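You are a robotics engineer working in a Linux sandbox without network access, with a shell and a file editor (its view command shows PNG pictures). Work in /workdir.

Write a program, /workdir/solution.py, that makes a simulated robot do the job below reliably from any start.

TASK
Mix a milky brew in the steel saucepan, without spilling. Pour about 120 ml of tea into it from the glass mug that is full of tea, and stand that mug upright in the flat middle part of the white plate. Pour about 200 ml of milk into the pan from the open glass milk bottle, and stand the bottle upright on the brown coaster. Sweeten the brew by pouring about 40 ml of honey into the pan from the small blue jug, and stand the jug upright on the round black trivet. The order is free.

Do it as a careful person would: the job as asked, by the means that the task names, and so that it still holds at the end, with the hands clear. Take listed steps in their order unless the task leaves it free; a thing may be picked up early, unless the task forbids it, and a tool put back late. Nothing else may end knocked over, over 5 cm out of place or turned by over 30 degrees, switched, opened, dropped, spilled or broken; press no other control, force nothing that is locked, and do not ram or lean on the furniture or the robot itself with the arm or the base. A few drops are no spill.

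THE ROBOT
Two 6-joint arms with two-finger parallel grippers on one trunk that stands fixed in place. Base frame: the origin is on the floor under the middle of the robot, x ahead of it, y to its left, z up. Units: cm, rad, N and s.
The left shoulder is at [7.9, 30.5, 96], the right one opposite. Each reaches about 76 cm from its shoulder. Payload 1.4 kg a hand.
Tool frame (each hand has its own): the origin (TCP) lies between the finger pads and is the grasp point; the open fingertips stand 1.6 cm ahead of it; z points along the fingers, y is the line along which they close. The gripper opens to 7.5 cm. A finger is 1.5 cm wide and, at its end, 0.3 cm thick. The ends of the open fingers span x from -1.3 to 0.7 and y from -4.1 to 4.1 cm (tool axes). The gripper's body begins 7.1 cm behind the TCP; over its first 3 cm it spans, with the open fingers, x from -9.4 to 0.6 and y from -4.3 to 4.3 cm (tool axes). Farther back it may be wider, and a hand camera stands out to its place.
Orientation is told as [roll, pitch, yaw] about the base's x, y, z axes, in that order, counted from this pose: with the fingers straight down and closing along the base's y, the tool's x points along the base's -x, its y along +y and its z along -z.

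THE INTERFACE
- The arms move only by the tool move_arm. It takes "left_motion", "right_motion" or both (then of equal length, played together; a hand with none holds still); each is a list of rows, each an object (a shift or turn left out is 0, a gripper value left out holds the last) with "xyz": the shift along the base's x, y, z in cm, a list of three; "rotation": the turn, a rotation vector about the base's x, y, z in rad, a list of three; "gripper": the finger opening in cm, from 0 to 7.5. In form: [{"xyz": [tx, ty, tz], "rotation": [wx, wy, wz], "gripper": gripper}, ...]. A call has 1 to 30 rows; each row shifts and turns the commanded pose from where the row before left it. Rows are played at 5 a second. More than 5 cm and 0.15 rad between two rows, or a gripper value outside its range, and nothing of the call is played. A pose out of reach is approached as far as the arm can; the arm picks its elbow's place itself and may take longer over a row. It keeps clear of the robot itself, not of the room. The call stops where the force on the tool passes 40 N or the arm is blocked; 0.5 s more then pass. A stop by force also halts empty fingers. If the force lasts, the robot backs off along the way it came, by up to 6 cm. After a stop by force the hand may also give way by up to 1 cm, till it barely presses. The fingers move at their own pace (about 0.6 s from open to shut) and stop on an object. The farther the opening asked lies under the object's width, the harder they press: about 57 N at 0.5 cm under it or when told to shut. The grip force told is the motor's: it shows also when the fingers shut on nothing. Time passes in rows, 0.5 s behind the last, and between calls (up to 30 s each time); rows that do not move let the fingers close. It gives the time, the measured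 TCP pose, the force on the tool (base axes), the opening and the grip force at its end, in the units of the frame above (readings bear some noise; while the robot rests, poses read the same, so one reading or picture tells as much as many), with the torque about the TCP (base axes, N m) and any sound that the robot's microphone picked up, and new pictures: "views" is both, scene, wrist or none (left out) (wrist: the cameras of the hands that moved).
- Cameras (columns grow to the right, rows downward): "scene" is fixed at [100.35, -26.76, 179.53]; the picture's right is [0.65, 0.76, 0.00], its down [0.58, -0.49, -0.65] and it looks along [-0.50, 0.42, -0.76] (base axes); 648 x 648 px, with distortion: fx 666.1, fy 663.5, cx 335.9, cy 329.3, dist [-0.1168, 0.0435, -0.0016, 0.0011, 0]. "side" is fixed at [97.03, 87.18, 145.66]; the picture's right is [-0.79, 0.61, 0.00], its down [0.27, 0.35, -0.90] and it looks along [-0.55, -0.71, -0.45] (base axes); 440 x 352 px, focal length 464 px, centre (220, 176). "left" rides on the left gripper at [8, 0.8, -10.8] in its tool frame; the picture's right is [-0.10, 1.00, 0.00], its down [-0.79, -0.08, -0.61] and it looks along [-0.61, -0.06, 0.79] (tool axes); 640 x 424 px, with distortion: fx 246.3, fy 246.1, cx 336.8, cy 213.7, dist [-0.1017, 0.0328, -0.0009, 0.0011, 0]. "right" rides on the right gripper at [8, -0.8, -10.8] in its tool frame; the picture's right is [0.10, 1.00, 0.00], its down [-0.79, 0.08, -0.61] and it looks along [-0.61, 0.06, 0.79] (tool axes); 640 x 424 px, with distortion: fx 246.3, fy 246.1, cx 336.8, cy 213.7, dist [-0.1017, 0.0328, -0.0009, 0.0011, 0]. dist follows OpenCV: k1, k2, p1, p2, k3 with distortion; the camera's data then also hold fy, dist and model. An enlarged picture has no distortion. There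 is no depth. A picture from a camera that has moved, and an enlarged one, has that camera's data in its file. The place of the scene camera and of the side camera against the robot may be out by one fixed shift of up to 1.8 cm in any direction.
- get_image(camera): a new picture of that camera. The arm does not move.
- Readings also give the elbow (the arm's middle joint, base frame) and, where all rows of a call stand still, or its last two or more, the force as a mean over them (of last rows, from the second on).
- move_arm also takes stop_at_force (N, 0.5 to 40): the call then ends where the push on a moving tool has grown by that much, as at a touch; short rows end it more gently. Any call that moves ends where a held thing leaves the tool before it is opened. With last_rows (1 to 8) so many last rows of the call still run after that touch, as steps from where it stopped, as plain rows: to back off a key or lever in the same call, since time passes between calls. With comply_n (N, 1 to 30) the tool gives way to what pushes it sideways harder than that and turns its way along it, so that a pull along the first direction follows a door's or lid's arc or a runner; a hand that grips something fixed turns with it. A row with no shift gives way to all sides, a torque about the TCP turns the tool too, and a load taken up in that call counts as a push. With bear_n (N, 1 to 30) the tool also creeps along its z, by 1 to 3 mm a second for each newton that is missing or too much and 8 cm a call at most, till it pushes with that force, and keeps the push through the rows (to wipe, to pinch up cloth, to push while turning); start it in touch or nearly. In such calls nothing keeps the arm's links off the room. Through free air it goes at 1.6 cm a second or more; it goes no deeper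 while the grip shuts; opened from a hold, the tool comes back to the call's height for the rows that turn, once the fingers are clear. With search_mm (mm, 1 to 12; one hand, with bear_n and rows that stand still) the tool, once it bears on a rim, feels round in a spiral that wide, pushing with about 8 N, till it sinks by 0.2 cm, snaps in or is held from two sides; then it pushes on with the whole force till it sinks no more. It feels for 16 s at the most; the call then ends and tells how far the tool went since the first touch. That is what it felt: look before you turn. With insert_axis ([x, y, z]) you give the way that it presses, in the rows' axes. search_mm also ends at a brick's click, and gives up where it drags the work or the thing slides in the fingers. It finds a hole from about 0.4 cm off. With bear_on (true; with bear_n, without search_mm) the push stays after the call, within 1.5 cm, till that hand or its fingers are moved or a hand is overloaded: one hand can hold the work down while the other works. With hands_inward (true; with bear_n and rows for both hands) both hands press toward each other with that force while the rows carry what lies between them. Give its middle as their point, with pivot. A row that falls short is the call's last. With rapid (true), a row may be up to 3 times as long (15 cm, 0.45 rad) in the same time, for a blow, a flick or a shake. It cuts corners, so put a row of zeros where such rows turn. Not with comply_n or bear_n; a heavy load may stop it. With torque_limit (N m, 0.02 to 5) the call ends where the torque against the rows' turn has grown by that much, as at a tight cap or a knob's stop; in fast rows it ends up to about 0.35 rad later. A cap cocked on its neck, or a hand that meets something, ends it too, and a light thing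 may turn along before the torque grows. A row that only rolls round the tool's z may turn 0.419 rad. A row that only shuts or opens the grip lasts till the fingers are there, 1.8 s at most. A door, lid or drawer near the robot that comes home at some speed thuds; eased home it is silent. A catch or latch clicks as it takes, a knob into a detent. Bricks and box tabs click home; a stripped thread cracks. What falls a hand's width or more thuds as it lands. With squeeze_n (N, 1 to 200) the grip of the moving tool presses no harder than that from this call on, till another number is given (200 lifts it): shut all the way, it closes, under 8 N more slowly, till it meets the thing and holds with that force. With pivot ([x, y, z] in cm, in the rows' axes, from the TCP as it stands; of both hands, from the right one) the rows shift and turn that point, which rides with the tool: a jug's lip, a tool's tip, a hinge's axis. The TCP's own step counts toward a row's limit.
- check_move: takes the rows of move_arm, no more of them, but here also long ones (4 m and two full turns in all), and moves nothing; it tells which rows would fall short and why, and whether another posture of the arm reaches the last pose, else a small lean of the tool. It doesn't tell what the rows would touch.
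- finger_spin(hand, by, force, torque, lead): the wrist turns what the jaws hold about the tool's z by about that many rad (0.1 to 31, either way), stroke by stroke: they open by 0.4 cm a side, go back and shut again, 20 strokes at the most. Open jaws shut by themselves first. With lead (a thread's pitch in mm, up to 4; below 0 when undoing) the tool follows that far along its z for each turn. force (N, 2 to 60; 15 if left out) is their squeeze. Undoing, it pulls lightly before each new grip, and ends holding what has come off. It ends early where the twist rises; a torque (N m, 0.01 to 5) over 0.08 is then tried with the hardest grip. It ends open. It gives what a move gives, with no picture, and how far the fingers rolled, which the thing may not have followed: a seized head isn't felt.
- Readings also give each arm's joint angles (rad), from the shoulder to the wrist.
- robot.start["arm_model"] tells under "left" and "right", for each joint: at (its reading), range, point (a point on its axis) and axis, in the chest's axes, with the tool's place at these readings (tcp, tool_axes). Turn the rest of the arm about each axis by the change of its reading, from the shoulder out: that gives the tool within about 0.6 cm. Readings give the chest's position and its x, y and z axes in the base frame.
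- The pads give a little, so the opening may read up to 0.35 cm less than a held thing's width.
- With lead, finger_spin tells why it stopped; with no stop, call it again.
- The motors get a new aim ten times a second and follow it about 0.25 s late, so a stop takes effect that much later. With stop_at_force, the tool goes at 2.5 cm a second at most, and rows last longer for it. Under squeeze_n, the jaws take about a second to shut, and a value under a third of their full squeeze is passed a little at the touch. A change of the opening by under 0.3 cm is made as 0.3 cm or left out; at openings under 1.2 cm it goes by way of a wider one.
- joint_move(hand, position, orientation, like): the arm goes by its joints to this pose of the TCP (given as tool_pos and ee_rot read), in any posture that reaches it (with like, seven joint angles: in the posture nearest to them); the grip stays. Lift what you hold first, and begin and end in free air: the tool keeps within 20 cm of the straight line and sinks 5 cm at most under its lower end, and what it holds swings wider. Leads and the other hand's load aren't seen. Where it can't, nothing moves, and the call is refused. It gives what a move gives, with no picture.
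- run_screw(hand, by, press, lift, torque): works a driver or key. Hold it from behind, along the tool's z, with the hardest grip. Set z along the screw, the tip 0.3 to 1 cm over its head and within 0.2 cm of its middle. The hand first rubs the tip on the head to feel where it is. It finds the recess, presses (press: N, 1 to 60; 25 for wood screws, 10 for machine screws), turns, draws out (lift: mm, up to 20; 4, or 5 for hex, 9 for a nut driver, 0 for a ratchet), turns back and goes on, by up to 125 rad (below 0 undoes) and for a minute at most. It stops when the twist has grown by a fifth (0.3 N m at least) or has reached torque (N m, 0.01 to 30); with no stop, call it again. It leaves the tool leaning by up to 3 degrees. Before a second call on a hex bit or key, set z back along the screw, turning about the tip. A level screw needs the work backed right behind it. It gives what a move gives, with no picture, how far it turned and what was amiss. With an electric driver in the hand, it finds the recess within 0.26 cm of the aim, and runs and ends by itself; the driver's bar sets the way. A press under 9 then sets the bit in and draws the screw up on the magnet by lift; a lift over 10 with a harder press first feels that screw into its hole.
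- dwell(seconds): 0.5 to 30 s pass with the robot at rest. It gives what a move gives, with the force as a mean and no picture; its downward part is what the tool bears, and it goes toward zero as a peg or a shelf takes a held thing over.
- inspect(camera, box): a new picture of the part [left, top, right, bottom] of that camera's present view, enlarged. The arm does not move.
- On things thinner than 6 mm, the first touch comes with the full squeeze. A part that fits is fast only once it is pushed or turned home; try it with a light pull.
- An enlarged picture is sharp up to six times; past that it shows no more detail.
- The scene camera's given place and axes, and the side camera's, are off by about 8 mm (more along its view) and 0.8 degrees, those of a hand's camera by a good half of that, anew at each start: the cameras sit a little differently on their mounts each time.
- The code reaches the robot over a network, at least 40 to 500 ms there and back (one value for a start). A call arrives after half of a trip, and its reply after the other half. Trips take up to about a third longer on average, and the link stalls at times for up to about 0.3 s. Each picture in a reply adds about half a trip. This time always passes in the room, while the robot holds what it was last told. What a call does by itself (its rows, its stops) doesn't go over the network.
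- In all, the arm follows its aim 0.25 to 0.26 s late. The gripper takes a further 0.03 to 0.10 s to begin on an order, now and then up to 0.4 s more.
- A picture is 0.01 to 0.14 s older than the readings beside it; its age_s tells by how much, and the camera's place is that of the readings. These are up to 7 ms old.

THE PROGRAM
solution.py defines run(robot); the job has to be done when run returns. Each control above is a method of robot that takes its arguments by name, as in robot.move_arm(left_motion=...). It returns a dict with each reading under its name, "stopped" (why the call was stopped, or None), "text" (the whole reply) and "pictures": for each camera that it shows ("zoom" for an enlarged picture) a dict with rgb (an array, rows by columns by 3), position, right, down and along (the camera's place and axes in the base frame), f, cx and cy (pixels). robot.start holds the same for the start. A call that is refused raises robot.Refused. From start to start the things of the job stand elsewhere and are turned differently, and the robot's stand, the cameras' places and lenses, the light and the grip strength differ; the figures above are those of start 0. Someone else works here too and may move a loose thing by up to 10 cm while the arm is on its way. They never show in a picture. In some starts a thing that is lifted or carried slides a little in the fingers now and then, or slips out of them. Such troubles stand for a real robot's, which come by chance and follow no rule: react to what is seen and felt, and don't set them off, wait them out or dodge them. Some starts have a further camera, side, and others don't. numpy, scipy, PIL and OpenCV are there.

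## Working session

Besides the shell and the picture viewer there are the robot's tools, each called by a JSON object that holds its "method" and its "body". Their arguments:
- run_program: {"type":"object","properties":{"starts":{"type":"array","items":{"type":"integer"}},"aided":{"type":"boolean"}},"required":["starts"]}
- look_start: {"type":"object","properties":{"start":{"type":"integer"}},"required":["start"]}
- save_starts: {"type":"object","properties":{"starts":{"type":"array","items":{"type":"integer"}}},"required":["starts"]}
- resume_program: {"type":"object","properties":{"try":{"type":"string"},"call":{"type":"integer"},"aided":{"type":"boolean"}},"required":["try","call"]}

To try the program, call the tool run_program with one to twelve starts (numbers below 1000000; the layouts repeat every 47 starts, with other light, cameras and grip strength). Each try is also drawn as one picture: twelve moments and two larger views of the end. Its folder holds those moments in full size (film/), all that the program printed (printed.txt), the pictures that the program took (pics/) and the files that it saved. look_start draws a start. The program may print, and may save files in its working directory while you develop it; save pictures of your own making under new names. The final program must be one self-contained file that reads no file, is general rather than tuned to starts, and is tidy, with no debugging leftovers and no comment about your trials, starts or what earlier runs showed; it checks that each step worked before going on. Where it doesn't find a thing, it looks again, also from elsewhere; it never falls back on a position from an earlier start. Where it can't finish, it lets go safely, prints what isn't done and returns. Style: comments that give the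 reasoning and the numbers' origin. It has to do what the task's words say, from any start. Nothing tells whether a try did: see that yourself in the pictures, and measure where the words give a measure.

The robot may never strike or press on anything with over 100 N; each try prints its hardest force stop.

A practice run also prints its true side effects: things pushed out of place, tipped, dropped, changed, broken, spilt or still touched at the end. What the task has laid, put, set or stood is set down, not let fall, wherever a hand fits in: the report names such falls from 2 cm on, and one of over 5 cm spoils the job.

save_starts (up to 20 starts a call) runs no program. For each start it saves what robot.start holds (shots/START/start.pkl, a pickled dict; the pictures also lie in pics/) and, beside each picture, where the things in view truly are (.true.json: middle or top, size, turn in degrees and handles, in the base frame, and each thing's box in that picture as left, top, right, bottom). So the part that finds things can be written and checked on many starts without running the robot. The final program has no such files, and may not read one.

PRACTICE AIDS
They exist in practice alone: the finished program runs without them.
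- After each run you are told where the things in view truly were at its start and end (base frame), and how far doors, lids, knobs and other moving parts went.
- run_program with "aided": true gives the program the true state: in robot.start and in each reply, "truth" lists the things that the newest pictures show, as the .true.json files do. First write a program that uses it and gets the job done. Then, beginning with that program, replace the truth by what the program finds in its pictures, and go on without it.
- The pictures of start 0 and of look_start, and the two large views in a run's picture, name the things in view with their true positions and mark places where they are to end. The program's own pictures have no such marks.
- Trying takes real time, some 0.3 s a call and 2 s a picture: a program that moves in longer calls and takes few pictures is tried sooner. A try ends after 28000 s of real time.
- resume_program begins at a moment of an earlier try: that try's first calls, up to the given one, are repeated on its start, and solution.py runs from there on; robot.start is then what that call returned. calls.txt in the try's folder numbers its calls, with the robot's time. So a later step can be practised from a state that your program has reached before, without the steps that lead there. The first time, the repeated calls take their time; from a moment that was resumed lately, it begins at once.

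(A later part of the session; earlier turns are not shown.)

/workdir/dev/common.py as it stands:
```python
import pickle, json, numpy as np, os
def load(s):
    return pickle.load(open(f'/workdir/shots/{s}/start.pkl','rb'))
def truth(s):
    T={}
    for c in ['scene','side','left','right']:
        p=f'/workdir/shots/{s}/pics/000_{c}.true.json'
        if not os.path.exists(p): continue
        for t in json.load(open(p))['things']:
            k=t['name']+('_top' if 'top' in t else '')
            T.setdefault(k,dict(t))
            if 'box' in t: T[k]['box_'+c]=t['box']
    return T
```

View /workdir/viz/m0.png

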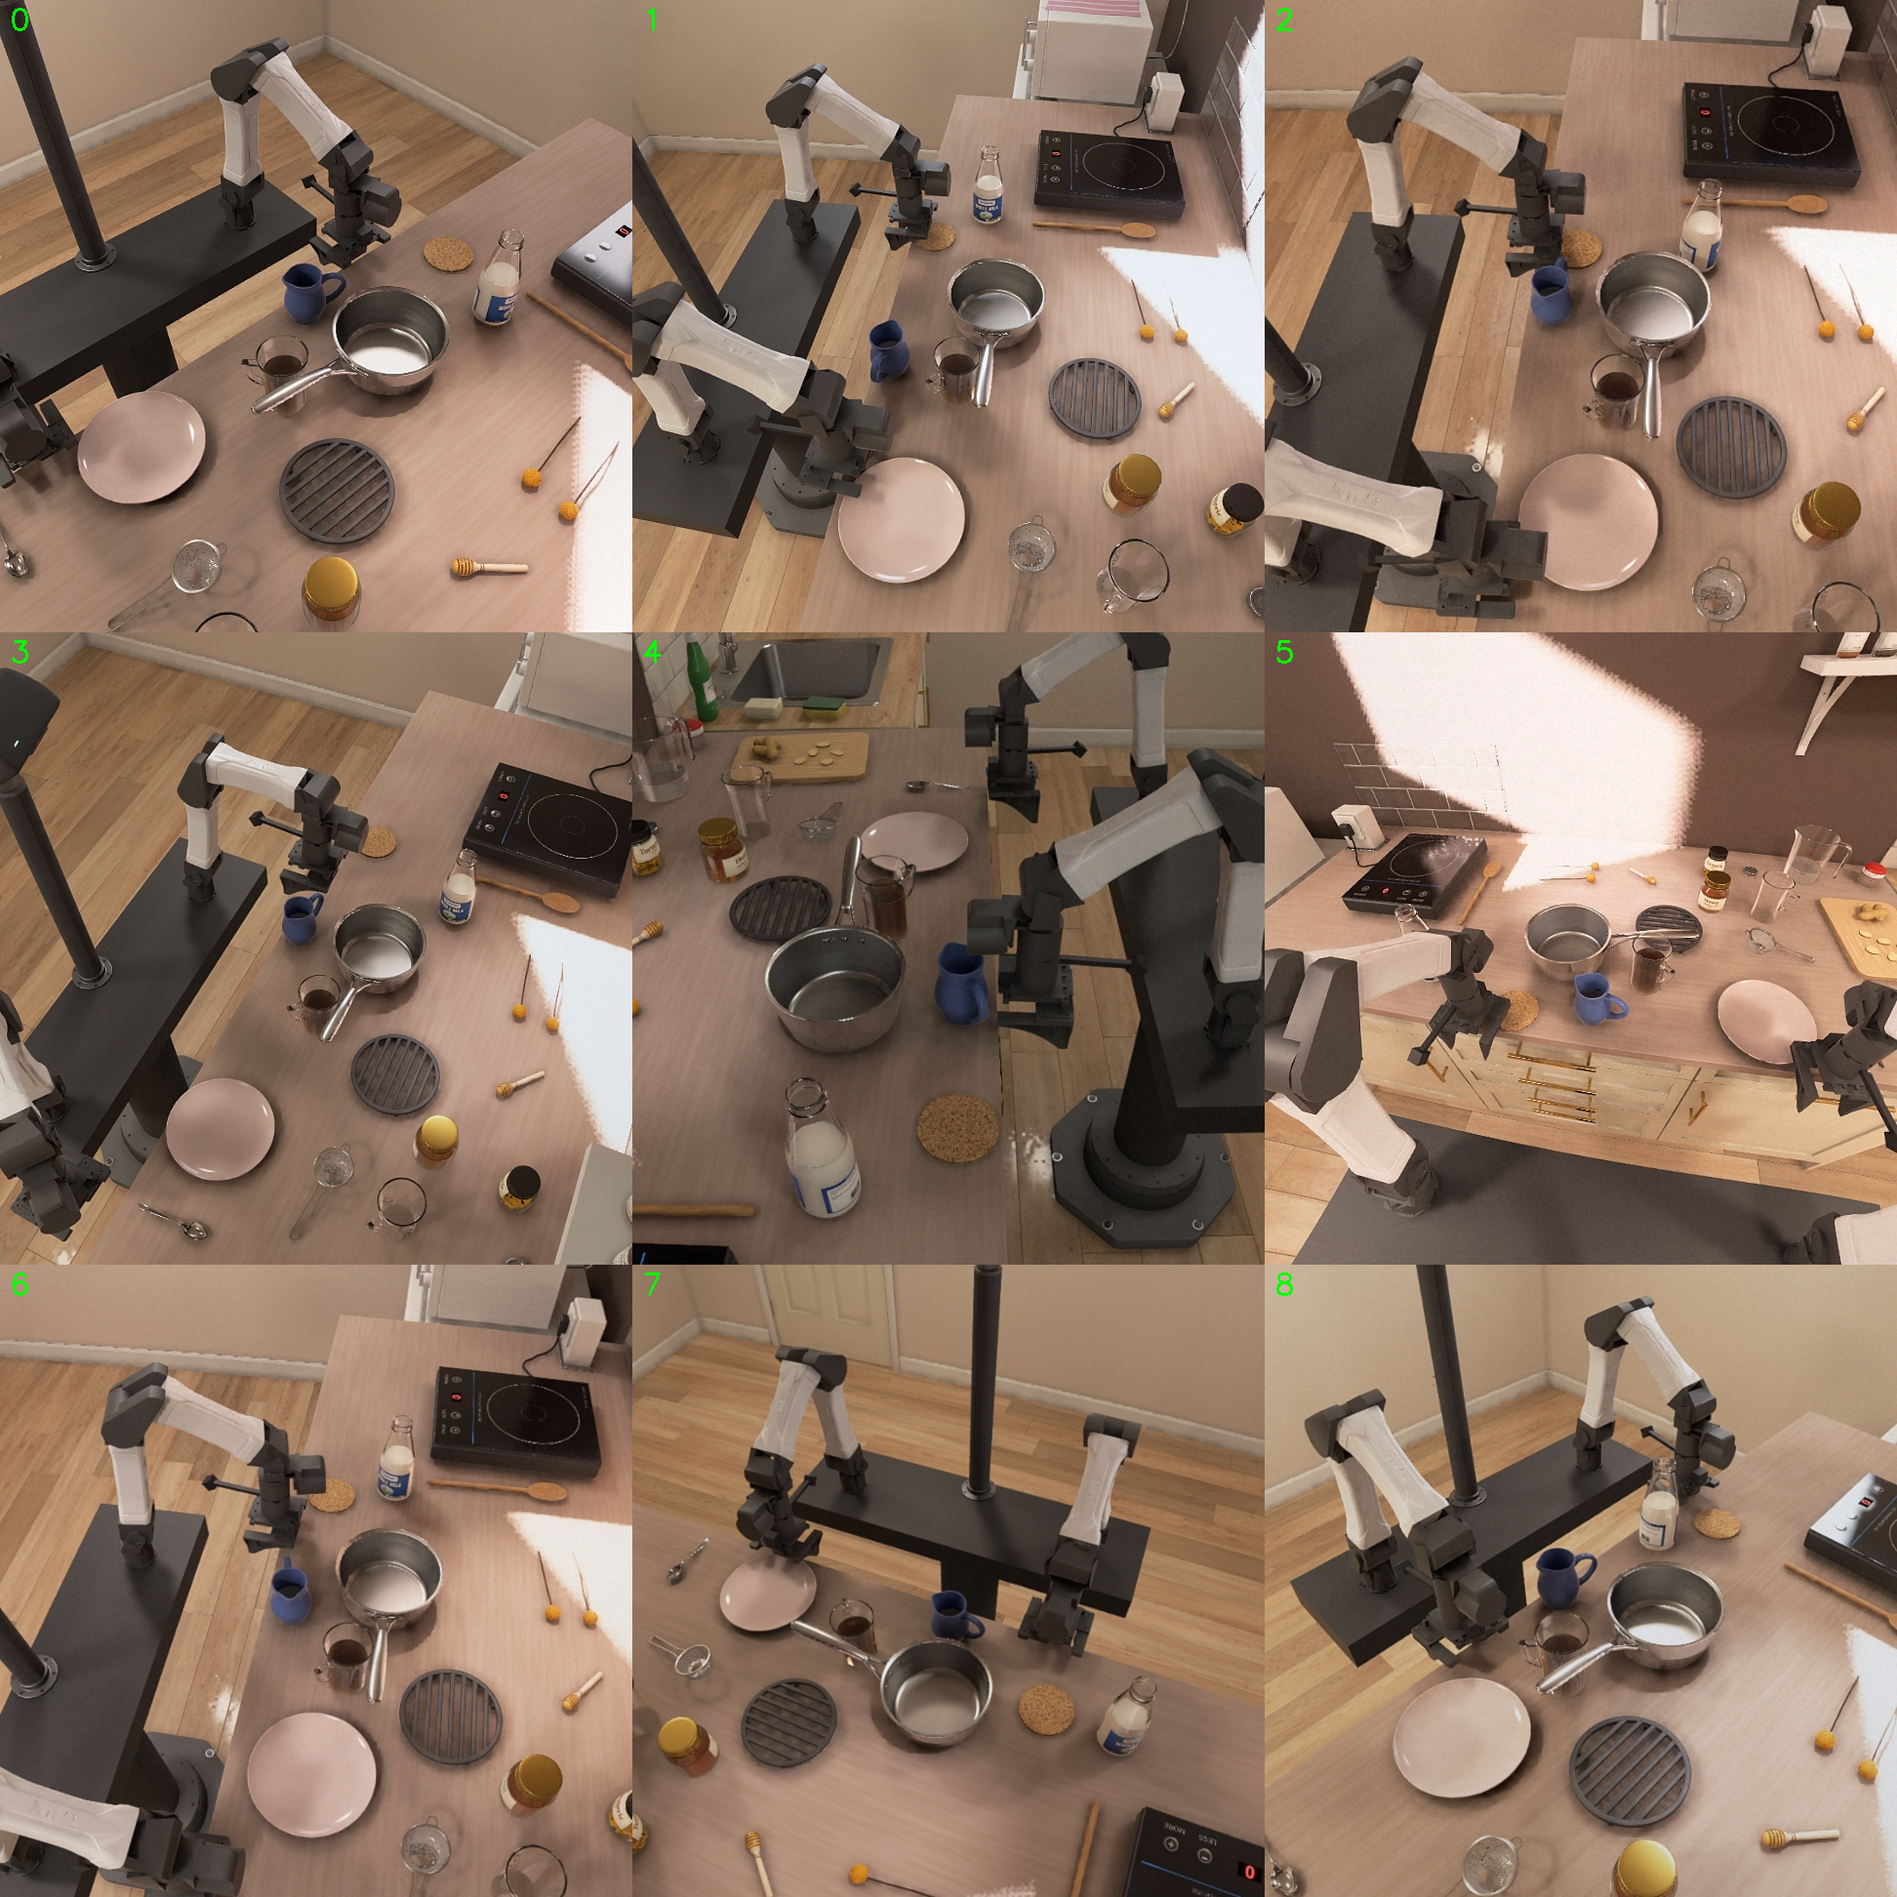

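View /workdir/viz/m2.png

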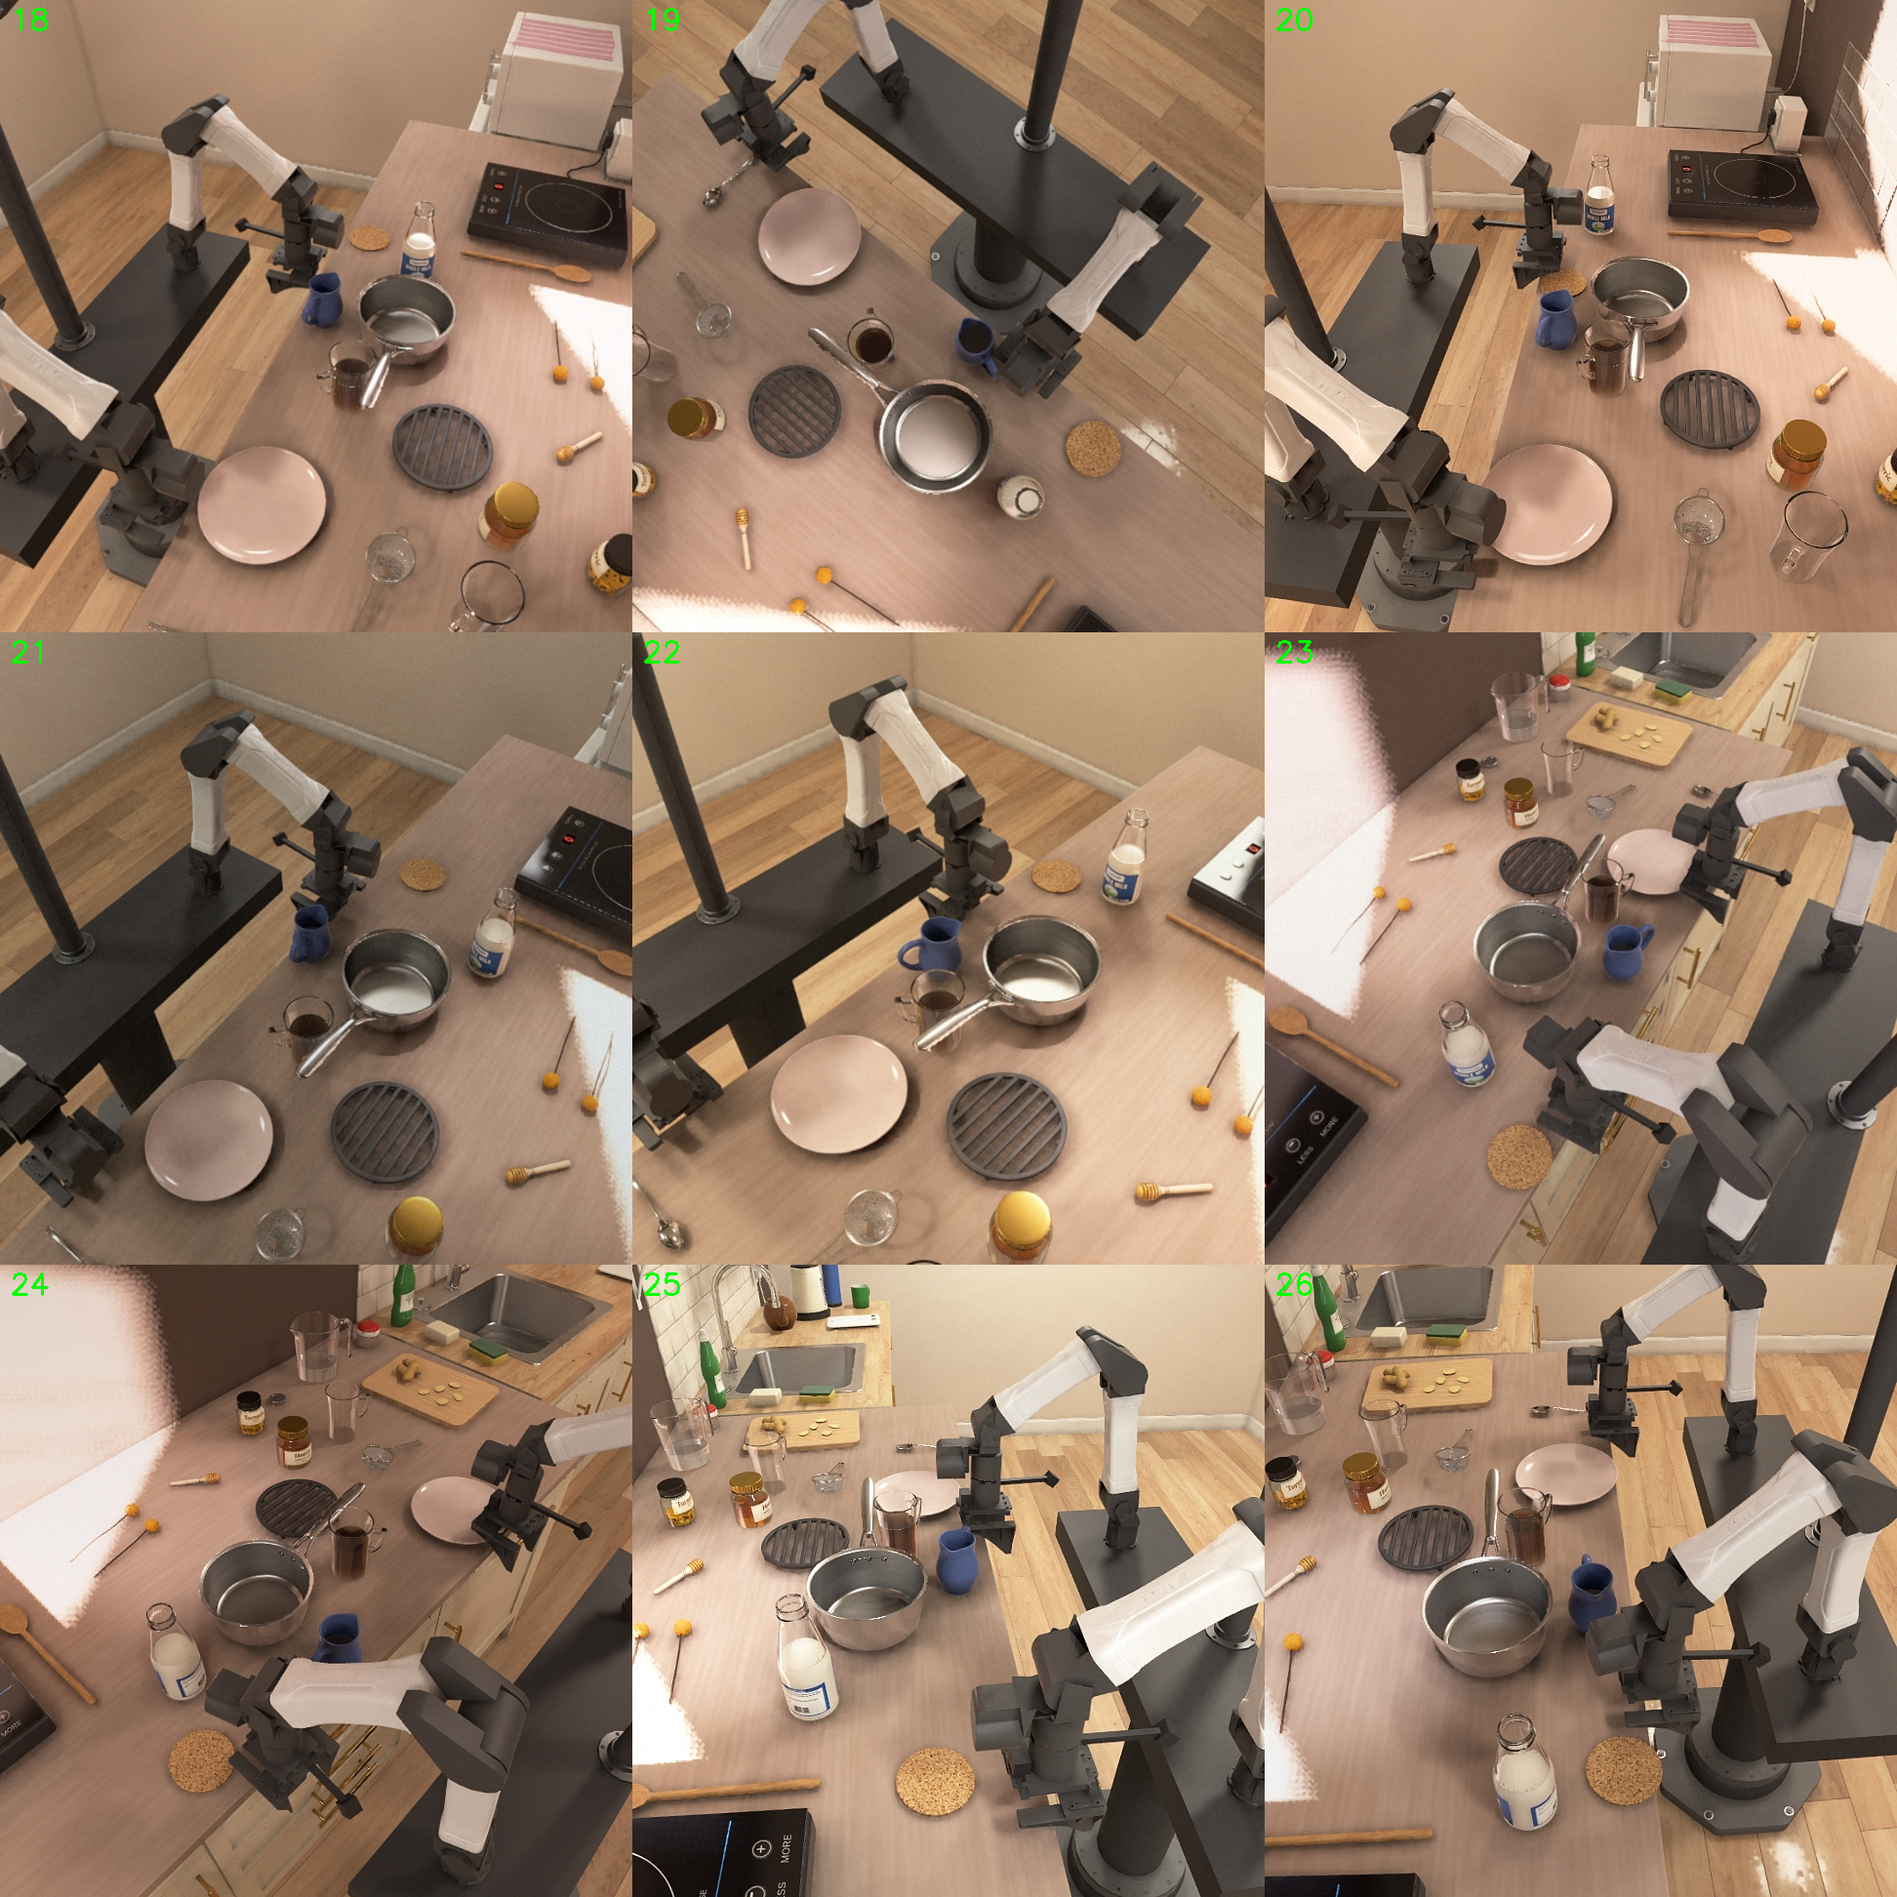

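```bash
cd /workdir; cat > solution.py <<'E'
import numpy as np, json, pickle, time
def run(robot):
    s=robot.start
    print(json.dumps(s.get('truth'))[:6000])
    print([k for k in dir(robot) if not k.startswith('_')])
    T={t['name']:t for t in s['truth'] if 'centre' in t}
    def proj(c,p):
        d=np.array(p)-c['position']; x=d@c['right']/(d@c['along']); y=d@c['down']/(d@c['along'])
        k=c.get('dist',[0,0]); r2=x*x+y*y; g=1+k[0]*r2+k[1]*r2*r2
        return c['cx']+c['f']*x*g, c['cy']+c.get('fy',c['f'])*y*g, c['f']/(d@c['along'])
    out={}
    for cam in ['scene','side']:
        c=s['pictures'][cam]
        for n,h in [('glass mug',9),('glass milk bottle',12),('milk jug',8),('steel saucepan',21)]:
            u,v,k=proj(c,T[n]['centre'])
            try:
                t0=time.time()
                r=robot.inspect(camera=cam,box=[int(u-h*k),int(v-h*k),int(u+h*k),int(v+h*k)])
                z=r['pictures']['zoom']
                print(cam,n,z['rgb'].shape,{k:v for k,v in z.items() if k!='rgb'},r['text'][:300],time.time()-t0)
                out[cam,n]=z
            except robot.Refused as e: print('refused',e)
    pickle.dump(out,open('zooms.pkl','wb'))
    r=robot.move_arm(left_motion=[{'xyz':[0,0,4]}]*8,right_motion=[{'xyz':[0,0,4]}]*8,views='both')
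    print(r['text']); print(r.keys())
    r=robot.check_move(left_motion=[{'xyz':[0,0,40]},{'rotation':[0,-1.5,0]},{'rotation':[2.5,0,0]}])
    print(r['text']); print(r.keys())
E
```

```text
(no output)
```

{"method": "run_program", "body": {"starts": [0,4], "aided": true}}

```text
start 0: the program ran to its end; ended at 6 s after 10 calls; force stops 0; side effects: none; picture: runs/004_start0/film.png
truly, at the start (base frame, cm): glass mug middle [51.1, 5.9, 96.1], turned -135.0 degrees; steel saucepan middle [57.0, 16.0, 96.2], turned -90.0 degrees; white plate top [44.9, -16.2, 90.8], turned -97.0 degrees; glass milk bottle middle [61.6, 47.4, 99.4], turned 92.0 degrees; coaster top [46.0, 52.7, 90.6], turned -179.0 degrees; milk jug middle [40.3, 22.8, 95.0], turned 63.0 degrees; trivet top [70.0, 2.0, 91.8], turned -90.0 degrees; teaspoon middle [45.0, -40.0, 90.7], turned 0.0 degrees; white plate middle [44.9, -16.2, 91.0], turned -97.0 degrees; coaster middle [46.0, 52.7, 90.3], turned -179.0 degrees; tea cupboard drawer middle [59.2, -37.5, 77.9], slid to 0.0 (shut 0.0, open 47.5); top drawer unit drawer middle [59.1, 25.0, 77.9], slid to 0.0 (shut 0.0, open 47.5); tea strainer middle [66.5, -25.0, 92.4], turned 82.0 degrees; second drawer unit drawer middle [59.1, 25.0, 63.5], slid to 0.0 (shut 0.0, open 47.5); ginger slice middle [69.8, -49.2, 91.7], turned -90.0 degrees; ginger slice middle [68.2, -53.7, 91.7], turned -43.0 degrees
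truly, at the end (base frame, cm): glass mug middle [51.1, 5.9, 96.1], turned -135.0 degrees; steel saucepan middle [57.0, 16.0, 96.2], turned -90.0 degrees; white plate top [44.9, -16.2, 90.8], turned -97.0 degrees; glass milk bottle middle [61.6, 47.4, 99.4], turned 92.0 degrees; coaster top [46.0, 52.7, 90.6], turned -179.0 degrees; milk jug middle [40.3, 22.8, 95.0], turned 63.0 degrees; trivet top [70.0, 2.0, 91.8], turned -90.0 degrees; teaspoon middle [45.0, -40.0, 90.7], turned 0.0 degrees; white plate middle [44.9, -16.2, 91.0], turned -97.0 degrees; coaster middle [46.0, 52.7, 90.3], turned -179.0 degrees; tea strainer middle [66.5, -25.0, 92.4], turned 82.0 degrees; tea cupboard drawer middle [59.2, -37.5, 77.9], slid to 0.0 (shut 0.0, open 47.5); top drawer unit drawer middle [59.1, 25.0, 77.9], slid to 0.0 (shut 0.0, open 47.5)
truly, parts that move: tea cupboard drawer slides from 0 (shut) to 475 (open) mm: 0 at the start, 0 to 0 on the way, 0 at the end; top drawer unit drawer slides from 0 (shut) to 475 (open) mm: 0 at the start, 0 to 0 on the way, 0 at the end; second drawer unit drawer slides from 0 (shut) to 475 (open) mm: 0 at the start, 0 to 0 on the way, 0 at the end
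6.8, 'cx': 105.0, 'cy': 18.8, 'age_s': 0.1} 4.69 times; it has an f, cx and cy of its own 2.104538917541504
side steel saucepan (352, 440, 3) {'position': array([ 97.03,  87.18, 145.66]), 'right': array([-0.7898,  0.6133,  0.    ]), 'down': array([ 0.273 ,  0.3516, -0.8955]), 'along': array([-0.5492, -0.7073, -0.4451]), 'f': 788.7, 'cx': 321.2, 'cy': 107.1, 'age_s': 0.097} 1.70 times; it has an f, cx and cy of its own 1.923029899597168
time_s: 5.0
left_tool_pos: [29.14, 37.62, 103.31]
left_ee_rot: [0.007, 0.0, -0.011]
left_contact_force: [0.6, 0.1, 0.6]
left_torque: [-0.02, 0.04, 0.01]
left_grip_width: 7.5
left_grasp_force: 0.0
left_joint angles: [-0.265, 0.066, 0.0, 1.545, 1.527, 1.578, -0.276]
left_elbow: [9.6, 31.01, 122.3]
left hand out of reach, approached as far as the arm can: row 4 (row 4: joint 4 at its end (1 is at the shoulder); short by 1.1 cm and 0.0 rad)
right_tool_pos: [30.75, -29.97, 103.34]
right_ee_rot: [-0.005, -0.003, 0.011]
right_contact_force: [-4.7, -0.3, -2.3]
right_torque: [0.0, -0.03, -0.01]
right_grip_width: 7.5
right_grasp_force: 0.1
right_joint angles: [0.005, 0.089, 0.0, 1.518, 1.531, 1.576, -0.005]
right_elbow: [10.4, -29.99, 122.29]
right hand out of reach, approached as far as the arm can: row 4 (row 4: joint 4 at its end (1 is at the shoulder); short by 1.0 cm and 0.0 rad)
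left joints allow a turn about the tool's z of: [1.571, -2.269]
right joints allow a turn about the tool's z of: [2.094, -2.094]
chest position: [0.0, -0.0, 96.01]
chest axes: [[1.0, 0.0, 0.0], [0.0, 1.0, 0.0], [0.0, 0.0, 1.0]]
dict_keys(['stopped', 'text', 'time_s', 'left_tool_pos', 'left_ee_rot', 'left_contact_force', 'left_torque', 'left_grip_width', 'left_grasp_force', 'left_joint angles', 'left_elbow', 'left hand out of reach, approached as far as the arm can', 'right_tool_pos', 'right_ee_rot', 'right_contact_force', 'right_torque', 'right_grip_width', 'right_grasp_force', 'right_joint angles', 'right_elbow', 'right hand out of reach, approached as far as the arm can', "left joints allow a turn about the tool's z of", "right joints allow a turn about the tool's z of", 'chest position', 'chest axes', 'truth', 'pictures'])
left hand would fall short: row 1, 2, 3 (row 1: joint 4 at its end (1 is at the shoulder); short by 40.0 cm and 0.0 rad; no clear posture reaches the last pose from here; it does with the tool turned by [0.035, -0.314, -0.419] rad about the base axes)
dict_keys(['stopped', 'text', 'left hand would fall short', 'truth', 'pictures'])

start 4: the program ran to its end; ended at 2 s after 10 calls; force stops 0; side effects: none; picture: runs/004_start4/film.png
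truly, at the start (base frame, cm): glass mug middle [56.1, 10.9, 96.1], turned -135.0 degrees; steel saucepan middle [62.0, 21.0, 96.2], turned -90.0 degrees; white plate top [54.0, -12.3, 90.8], turned -3.0 degrees; glass milk bottle middle [60.0, 58.2, 99.4], turned 71.0 degrees; coaster top [45.4, 49.4, 90.6], turned -102.0 degrees; milk jug middle [44.3, 31.1, 95.0], turned 115.0 degrees; trivet top [75.0, 7.0, 91.8], turned -90.0 degrees; teaspoon middle [50.0, -35.0, 90.7], turned 0.0 degrees; coaster middle [45.4, 49.4, 90.3], turned -102.0 degrees; white plate middle [54.0, -12.3, 91.0], turned -3.0 degrees; top drawer unit drawer middle [64.1, 30.0, 77.9], slid to 0.0 (shut 0.0, open 47.5); tea cupboard drawer middle [64.2, -32.5, 77.9], slid to 0.0 (shut 0.0, open 47.5); second drawer unit drawer middle [64.1, 30.0, 63.5], slid to 0.0 (shut 0.0, open 47.5); tea strainer middle [71.5, -20.0, 92.4], turned 82.0 degrees
truly, at the end (base frame, cm): glass mug middle [56.1, 10.9, 96.1], turned -135.0 degrees; steel saucepan middle [62.0, 21.0, 96.2], turned -90.0 degrees; white plate top [54.0, -12.3, 90.8], turned -3.0 degrees; glass milk bottle middle [60.0, 58.2, 99.4], turned 71.0 degrees; coaster top [45.4, 49.4, 90.6], turned -102.0 degrees; milk jug middle [44.3, 31.1, 95.0], turned 115.0 degrees; trivet top [75.0, 7.0, 91.8], turned -90.0 degrees; teaspoon middle [50.0, -35.0, 90.7], turned 0.0 degrees; coaster middle [45.4, 49.4, 90.3], turned -102.0 degrees; white plate middle [54.0, -12.3, 91.0], turned -3.0 degrees; top drawer unit drawer middle [64.1, 30.0, 77.9], slid to 0.0 (shut 0.0, open 47.5); tea cupboard drawer middle [64.2, -32.5, 77.9], slid to 0.0 (shut 0.0, open 47.5); tea strainer middle [71.5, -20.0, 92.4], turned 82.0 degrees
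truly, parts that move: top drawer unit drawer slides from 0 (shut) to 475 (open) mm: 0 at the start, 0 to 0 on the way, 0 at the end; tea cupboard drawer slides from 0 (shut) to 475 (open) mm: 0 at the start, 0 to 0 on the way, 0 at the end; second drawer unit drawer slides from 0 (shut) to 475 (open) mm: 0 at the start, 0 to 0 on the way, 0 at the end
,  0.2098, -0.9707]), 'along': array([-0.4747, -0.8466, -0.2405]), 'f': 2026.3, 'cx': 12.6, 'cy': -117.3, 'age_s': 0.124} 4.19 times; it has an f, cx and cy of its own 0.8162121772766113
side steel saucepan (352, 440, 3) {'position': array([ 94.96, 101.93, 130.39]), 'right': array([-0.8722,  0.4891,  0.    ]), 'down': array([ 0.1176,  0.2098, -0.9707]), 'along': array([-0.4747, -0.8466, -0.2405]), 'f': 773.7, 'cx': 311.2, 'cy': 73.6, 'age_s': 0.134} 1.60 times; it has an f, cx and cy of its own 0.7056100368499756
time_s: 2.1
left_tool_pos: [30.57, 30.05, 103.43]
left_ee_rot: [0.005, -0.007, -0.009]
left_contact_force: [-3.2, 0.0, -2.2]
left_torque: [0.0, -0.03, 0.0]
left_grip_width: 7.5
left_grasp_force: 0.0
left_joint angles: [0.003, 0.079, 0.0, 1.525, 1.529, 1.576, -0.005]
left_elbow: [10.09, 30.0, 122.3]
left hand out of reach, approached as far as the arm can: row 4 (row 4: joint 4 at its end (1 is at the shoulder); short by 1.2 cm and 0.0 rad)
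right_tool_pos: [30.55, -29.81, 103.49]
right_ee_rot: [0.008, -0.012, 0.007]
right_contact_force: [-4.5, -0.9, -4.1]
right_torque: [-0.02, -0.04, 0.07]
right_grip_width: 7.5
right_grasp_force: 0.0
right_joint angles: [0.003, 0.075, 0.0, 1.525, 1.529, 1.562, -0.005]
right_elbow: [9.99, -30.0, 122.29]
right hand out of reach, approached as far as the arm can: row 4 (row 4: joint 4 at its end (1 is at the shoulder); short by 0.8 cm and 0.0 rad)
left joints allow a turn about the tool's z of: [2.094, -2.094]
right joints allow a turn about the tool's z of: [2.094, -2.094]
chest position: [0.0, -0.01, 96.0]
chest axes: [[1.0, 0.0, 0.0], [0.0, 1.0, 0.0], [0.0, 0.0, 1.0]]
dict_keys(['stopped', 'text', 'time_s', 'left_tool_pos', 'left_ee_rot', 'left_contact_force', 'left_torque', 'left_grip_width', 'left_grasp_force', 'left_joint angles', 'left_elbow', 'left hand out of reach, approached as far as the arm can', 'right_tool_pos', 'right_ee_rot', 'right_contact_force', 'right_torque', 'right_grip_width', 'right_grasp_force', 'right_joint angles', 'right_elbow', 'right hand out of reach, approached as far as the arm can', "left joints allow a turn about the tool's z of", "right joints allow a turn about the tool's z of", 'chest position', 'chest axes', 'truth', 'pictures'])
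left hand would fall short: row 1, 2, 3 (row 1: joint 4 at its end (1 is at the shoulder); short by 40.0 cm and 0.0 rad; no clear posture reaches the last pose from here)
dict_keys(['stopped', 'text', 'left hand would fall short', 'truth', 'pictures'])
```

```bash
cd /workdir; ls -R runs/004_start0 | head -60; head -c 1800 runs/004_start0/printed.txt; echo; grep -n "Refused" runs/004_start0/printed.txt; cat runs/004_start0/calls.txt; cd dev; python3 - <<'E'
import pickle,cv2,numpy as np
for s in (0,4):
    z=pickle.load(open(f'../runs/004_start{s}/zooms.pkl','rb'))
    ims=[z['scene',n]['rgb'][:,:,::-1] for n in ['glass mug','glass milk bottle','milk jug']]
    ims2=[cv2.resize(z['side',n]['rgb'][:,:,::-1],(648,518),interpolation=cv2.INTER_CUBIC) for n in ['glass mug','glass milk bottle','milk jug']]
    cv2.imwrite(f'../viz/z{s}.png',np.vstack([np.hstack(ims),np.hstack(ims2)]))
E
```

```text
runs/004_start0:
calls.txt
film
film.png
pics
printed.txt
solution.py
zooms.pkl

runs/004_start0/film:
00_0s.png
01_0s.png
02_0s.png
03_5s.png
04_5s.png
05_5s.png
06_5s.png
07_5s.png
08_5s.png
09_6s.png
10_6s.png
11_6s.png

runs/004_start0/pics:
000_left.json
000_left.png
000_right.json
000_right.png
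000_scene.json
000_scene.png
000_side.json
000_side.png
001_zoom.json
001_zoom.png
002_zoom.json
002_zoom.png
003_zoom.json
003_zoom.png
004_zoom.json
004_zoom.png
005_zoom.json
005_zoom.png
006_zoom.json
006_zoom.png
007_zoom.json
007_zoom.png
008_left.json
008_left.png
008_right.json
008_right.png
008_scene.json
008_scene.png
[{"name": "glass mug", "centre": [51.1, 5.9, 96.1], "size": [10.4, 8.0, 12.1], "yaw": -135.0, "tilt": 0, "foot_top_z": [90.0, 102.1]}, {"name": "steel saucepan", "centre": [57.0, 16.0, 96.2], "size": [37.2, 18.8, 12.4], "yaw": -90.0, "tilt": 0, "foot_top_z": [90.0, 102.4], "handles": [[57.0, 5.0, 100.8]]}, {"name": "white plate", "top": [44.9, -16.2, 90.8], "size": [10.0, 10.0], "yaw": -97.0}, {"name": "glass milk bottle", "centre": [61.6, 47.4, 99.4], "size": [7.2, 7.2, 18.8], "yaw": 92.0, "tilt": 0, "foot_top_z": [90.0, 108.8]}, {"name": "coaster", "top": [46.0, 52.7, 90.6], "size": [8.0, 8.0], "yaw": -179.0}, {"name": "milk jug", "centre": [40.3, 22.8, 95.0], "size": [11.5, 7.5, 10.0], "yaw": 63.0, "tilt": 0, "foot_top_z": [90.0, 100.0], "handles": [[42.8, 27.6, 96.4]]}, {"name": "trivet", "top": [70.0, 2.0, 91.8], "size": [11.6, 11.6], "yaw": -90.0}, {"name": "teaspoon", "centre": [45.0, -40.0, 90.7], "size": [14.0, 2.9, 1.4], "yaw": 0.0, "tilt": 0, "foot_top_z": [90.0, 91.4], "handles": [[43.1, -40.0, 90.7]]}, {"name": "white plate", "centre": [44.9, -16.2, 91.0], "size": [20.0, 20.0, 1.9], "yaw": -97.0, "tilt": 0, "foot_top_z": [90.0, 91.9]}, {"name": "coaster", "centre": [46.0, 52.7, 90.3], "size": [10.0, 10.0, 0.6], "yaw": -179.0, "tilt": 0, "foot_top_z": [90.0, 90.6]}, {"name": "tea cupboard drawer", "centre": [59.2, -37.5, 77.9], "handles": [[34.7, -37.5, 79.7]], "moves": "slides", "axis": [-1.0, 0.0, 0.0], "now": 0.0, "shut_open": [0.0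, 47.5]}, {"name": "top drawer unit drawer", "centre": [59.1, 25.0, 77.9], "handles": [[34.7, 25.0, 79.7]], "moves": "slides", "axis": [-1.0, 0.0, 0.0], "now": 0.0, "shut_open": [0.0, 47.5]}, {"name": "tea strainer", "centre": [66.5, -25.0, 92.4], "size": [18.4, 6.5, 4.7], "yaw": 82.0, "tilt": 0, "foot_top_z": [90.0, 94.7], "han
2:['Refused', 'start']
1 0.2 s inspect
2 0.6 s inspect
3 1.0 s inspect
4 1.5 s inspect
5 1.9 s inspect
6 2.7 s inspect
7 3.2 s inspect
8 5.0 s move_arm
9 5.7 s check_moveTraceback (most recent call last):
  File "<stdin>", line 5, in <module>
KeyError: ('side', 'glass milk bottle')
```

View /workdir/viz/z4.png

```text
The path /workdir/viz/z4.png does not exist. Please provide a valid path.
```

View /workdir/viz/z0.png

```text
The path /workdir/viz/z0.png does not exist. Please provide a valid path.
```

```bash
cd /workdir; grep refused runs/004_start0/printed.txt; cd dev; python3 - <<'E'
import pickle,cv2,numpy as np
for s in (0,4):
    z=pickle.load(open(f'../runs/004_start{s}/zooms.pkl','rb'))
    ims=[cv2.resize(z['scene',n]['rgb'][:,:,::-1],(648,648)) for n in ['glass mug','glass milk bottle','milk jug']]
    print([z[k]['rgb'].shape for k in z])
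    ims2=[cv2.resize(z['side',n]['rgb'][:,:,::-1],(648,518),interpolation=cv2.INTER_CUBIC) if ('side',n) in z else np.zeros((518,648,3),np.uint8) for n in ['glass mug','glass milk bottle','milk jug']]
    cv2.imwrite(f'../viz/z{s}.png',np.vstack([np.hstack(ims),np.hstack(ims2)]))
E
```

```text
refused 378 is not a number from 0 to 352
[(648, 648, 3), (648, 648, 3), (648, 648, 3), (648, 648, 3), (352, 440, 3), (352, 440, 3), (352, 440, 3)]Traceback (most recent call last):
  File "<stdin>", line 4, in <module>
KeyError: ('scene', 'glass milk bottle')
```

View /workdir/viz/z4.png

```text
The path /workdir/viz/z4.png does not exist. Please provide a valid path.
```

View /workdir/viz/z0.png

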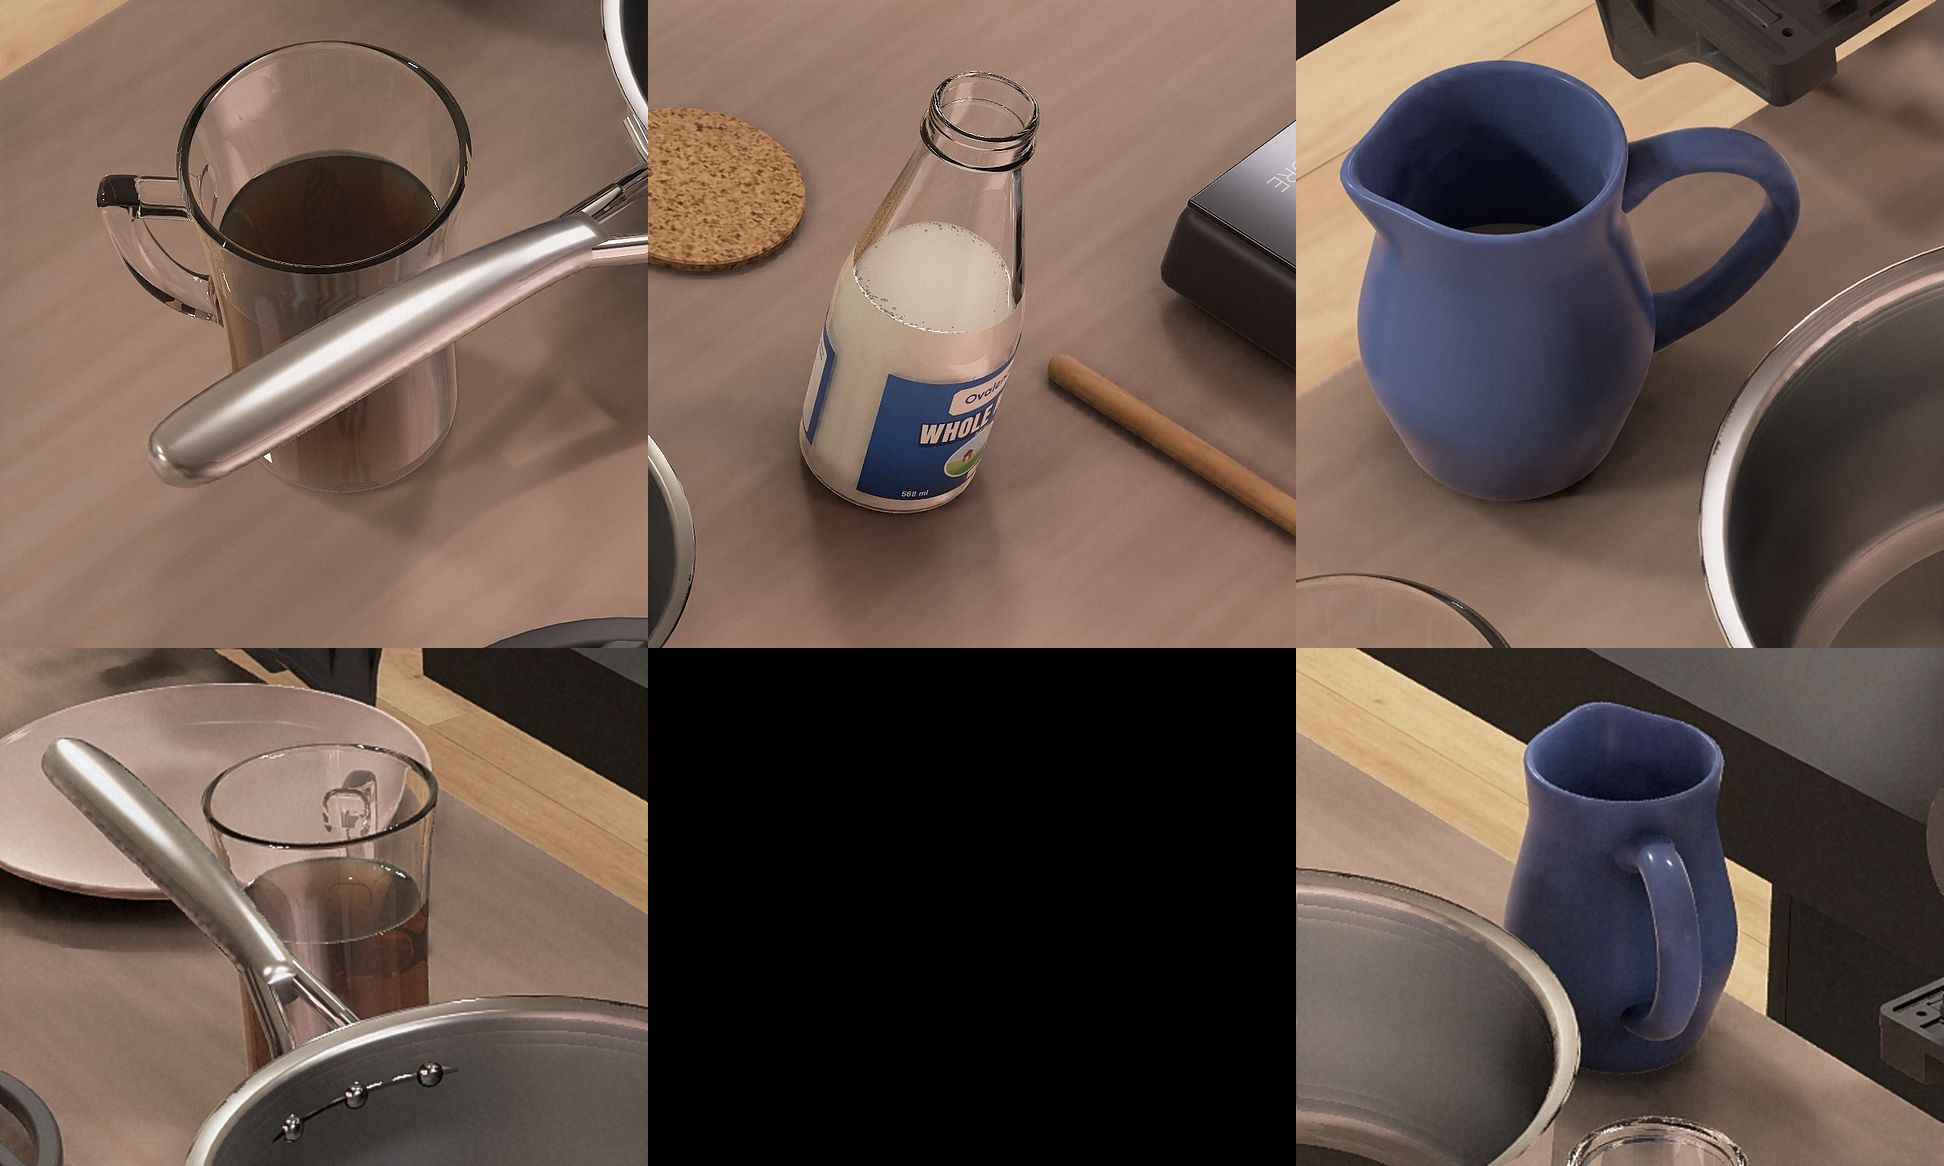

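```bash
cd /workdir/dev; python3 - <<'E'
from common import *
from scipy.spatial.transform import Rotation as Rot
np.set_printoptions(precision=3,suppress=True)
for s in (0,1,3,27,44):
  d=load(s)
  for h in ('left','right'):
    m=d['arm_model'][h]
    P=np.array(m['point']);A=np.array(m['axis']);q=np.array(m['at']);tcp=np.array(m['tcp']);R=np.array(m['tool_axes']).T
    # undo to zero config (q5=pi/2)
    q0=np.array([0,0,0,0,0,np.pi/2,0])
    P=P.copy();A=A.copy()
    for j in range(7):
        if j==2: continue
        r=Rot.from_rotvec(A[j]*(q0[j]-q[j])).as_matrix()
        P[j+1:]=(P[j+1:]-P[j])@r.T+P[j];A[j+1:]=A[j+1:]@r.T
        tcp=r@(tcp-P[j])+P[j];R=r@R
    if s in(0,3): print(s,h,P.round(2).tolist(),A.round(3).tolist(),tcp,R.round(3).tolist())
    else: print(s,h,tcp)
E
```

```text
0 left [[6.0, 30.0, -4.09], [8.0, 30.0, 0.0], [8.0, 30.0, 0.0], [8.0, 30.0, 26.4], [2.0, 30.0, 50.91], [-1.95, 30.0, 58.31], [2.01, 30.0, 61.84]] [[0.0, 0.0, -1.0], [0.0, 1.0, 0.0], [0.0, 0.0, 0.0], [0.0, 1.0, -0.0], [0.0, 1.0, 0.0], [-1.0, 0.0, 0.0], [-0.0, -0.0, -1.0]] [ 6.409 30.002 74.944] [[1.0, 0.0, 0.0], [-0.0, 1.0, 0.0], [-0.0, -0.0, 1.0]]
0 right [[6.0, -30.0, -4.09], [8.0, -30.0, 0.0], [8.0, -30.0, 0.0], [8.0, -30.0, 26.4], [1.99, -30.0, 50.89], [-1.97, -30.0, 58.3], [1.99, -30.0, 61.82]] [[0.0, 0.0, 1.0], [-0.0, 1.0, 0.0], [0.0, 0.0, 0.0], [-0.0, 1.0, -0.0], [-0.0, 1.0, 0.0], [1.0, 0.0, 0.0], [-0.0, -0.0, 1.0]] [  6.383 -30.006  74.924] [[1.0, -0.0, -0.0], [0.0, 1.0, -0.0], [0.0, 0.0, 1.0]]
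1 left [ 6.392 30.003 74.924]
1 right [  6.405 -29.998  74.923]
3 left [[6.0, 30.0, -4.09], [8.0, 30.0, -0.0], [8.0, 30.0, -0.0], [8.0, 30.0, 26.4], [2.0, 30.0, 50.89], [-1.96, 30.0, 58.29], [1.99, 30.0, 61.82]] [[0.0, 0.0, -1.0], [0.0, 1.0, 0.0], [0.0, 0.0, 0.0], [0.0, 1.0, -0.0], [0.0, 1.0, -0.0], [-1.0, 0.0, -0.0], [0.0, -0.0, -1.0]] [ 6.387 29.999 74.92 ] [[1.0, 0.0, -0.0], [-0.0, 1.0, 0.0], [0.0, 0.0, 1.0]]
3 right [[6.0, -30.0, -4.09], [8.0, -30.0, 0.0], [8.0, -30.0, 0.0], [8.0, -30.0, 26.4], [2.0, -29.99, 50.9], [-1.95, -30.0, 58.3], [2.0, -30.0, 61.83]] [[0.0, 0.0, 1.0], [0.0, 1.0, 0.0], [0.0, 0.0, 0.0], [0.0, 1.0, -0.0], [0.0, 1.0, 0.0], [1.0, -0.0, -0.0], [0.0, 0.0, 1.0]] [  6.404 -30.001  74.932] [[1.0, 0.0, 0.0], [-0.0, 1.0, 0.0], [-0.0, -0.0, 1.0]]
27 left [ 6.394 30.005 74.929]
27 right [  6.404 -30.     74.921]
44 left [ 6.389 30.006 74.937]
44 right [  6.403 -30.     74.932]
```

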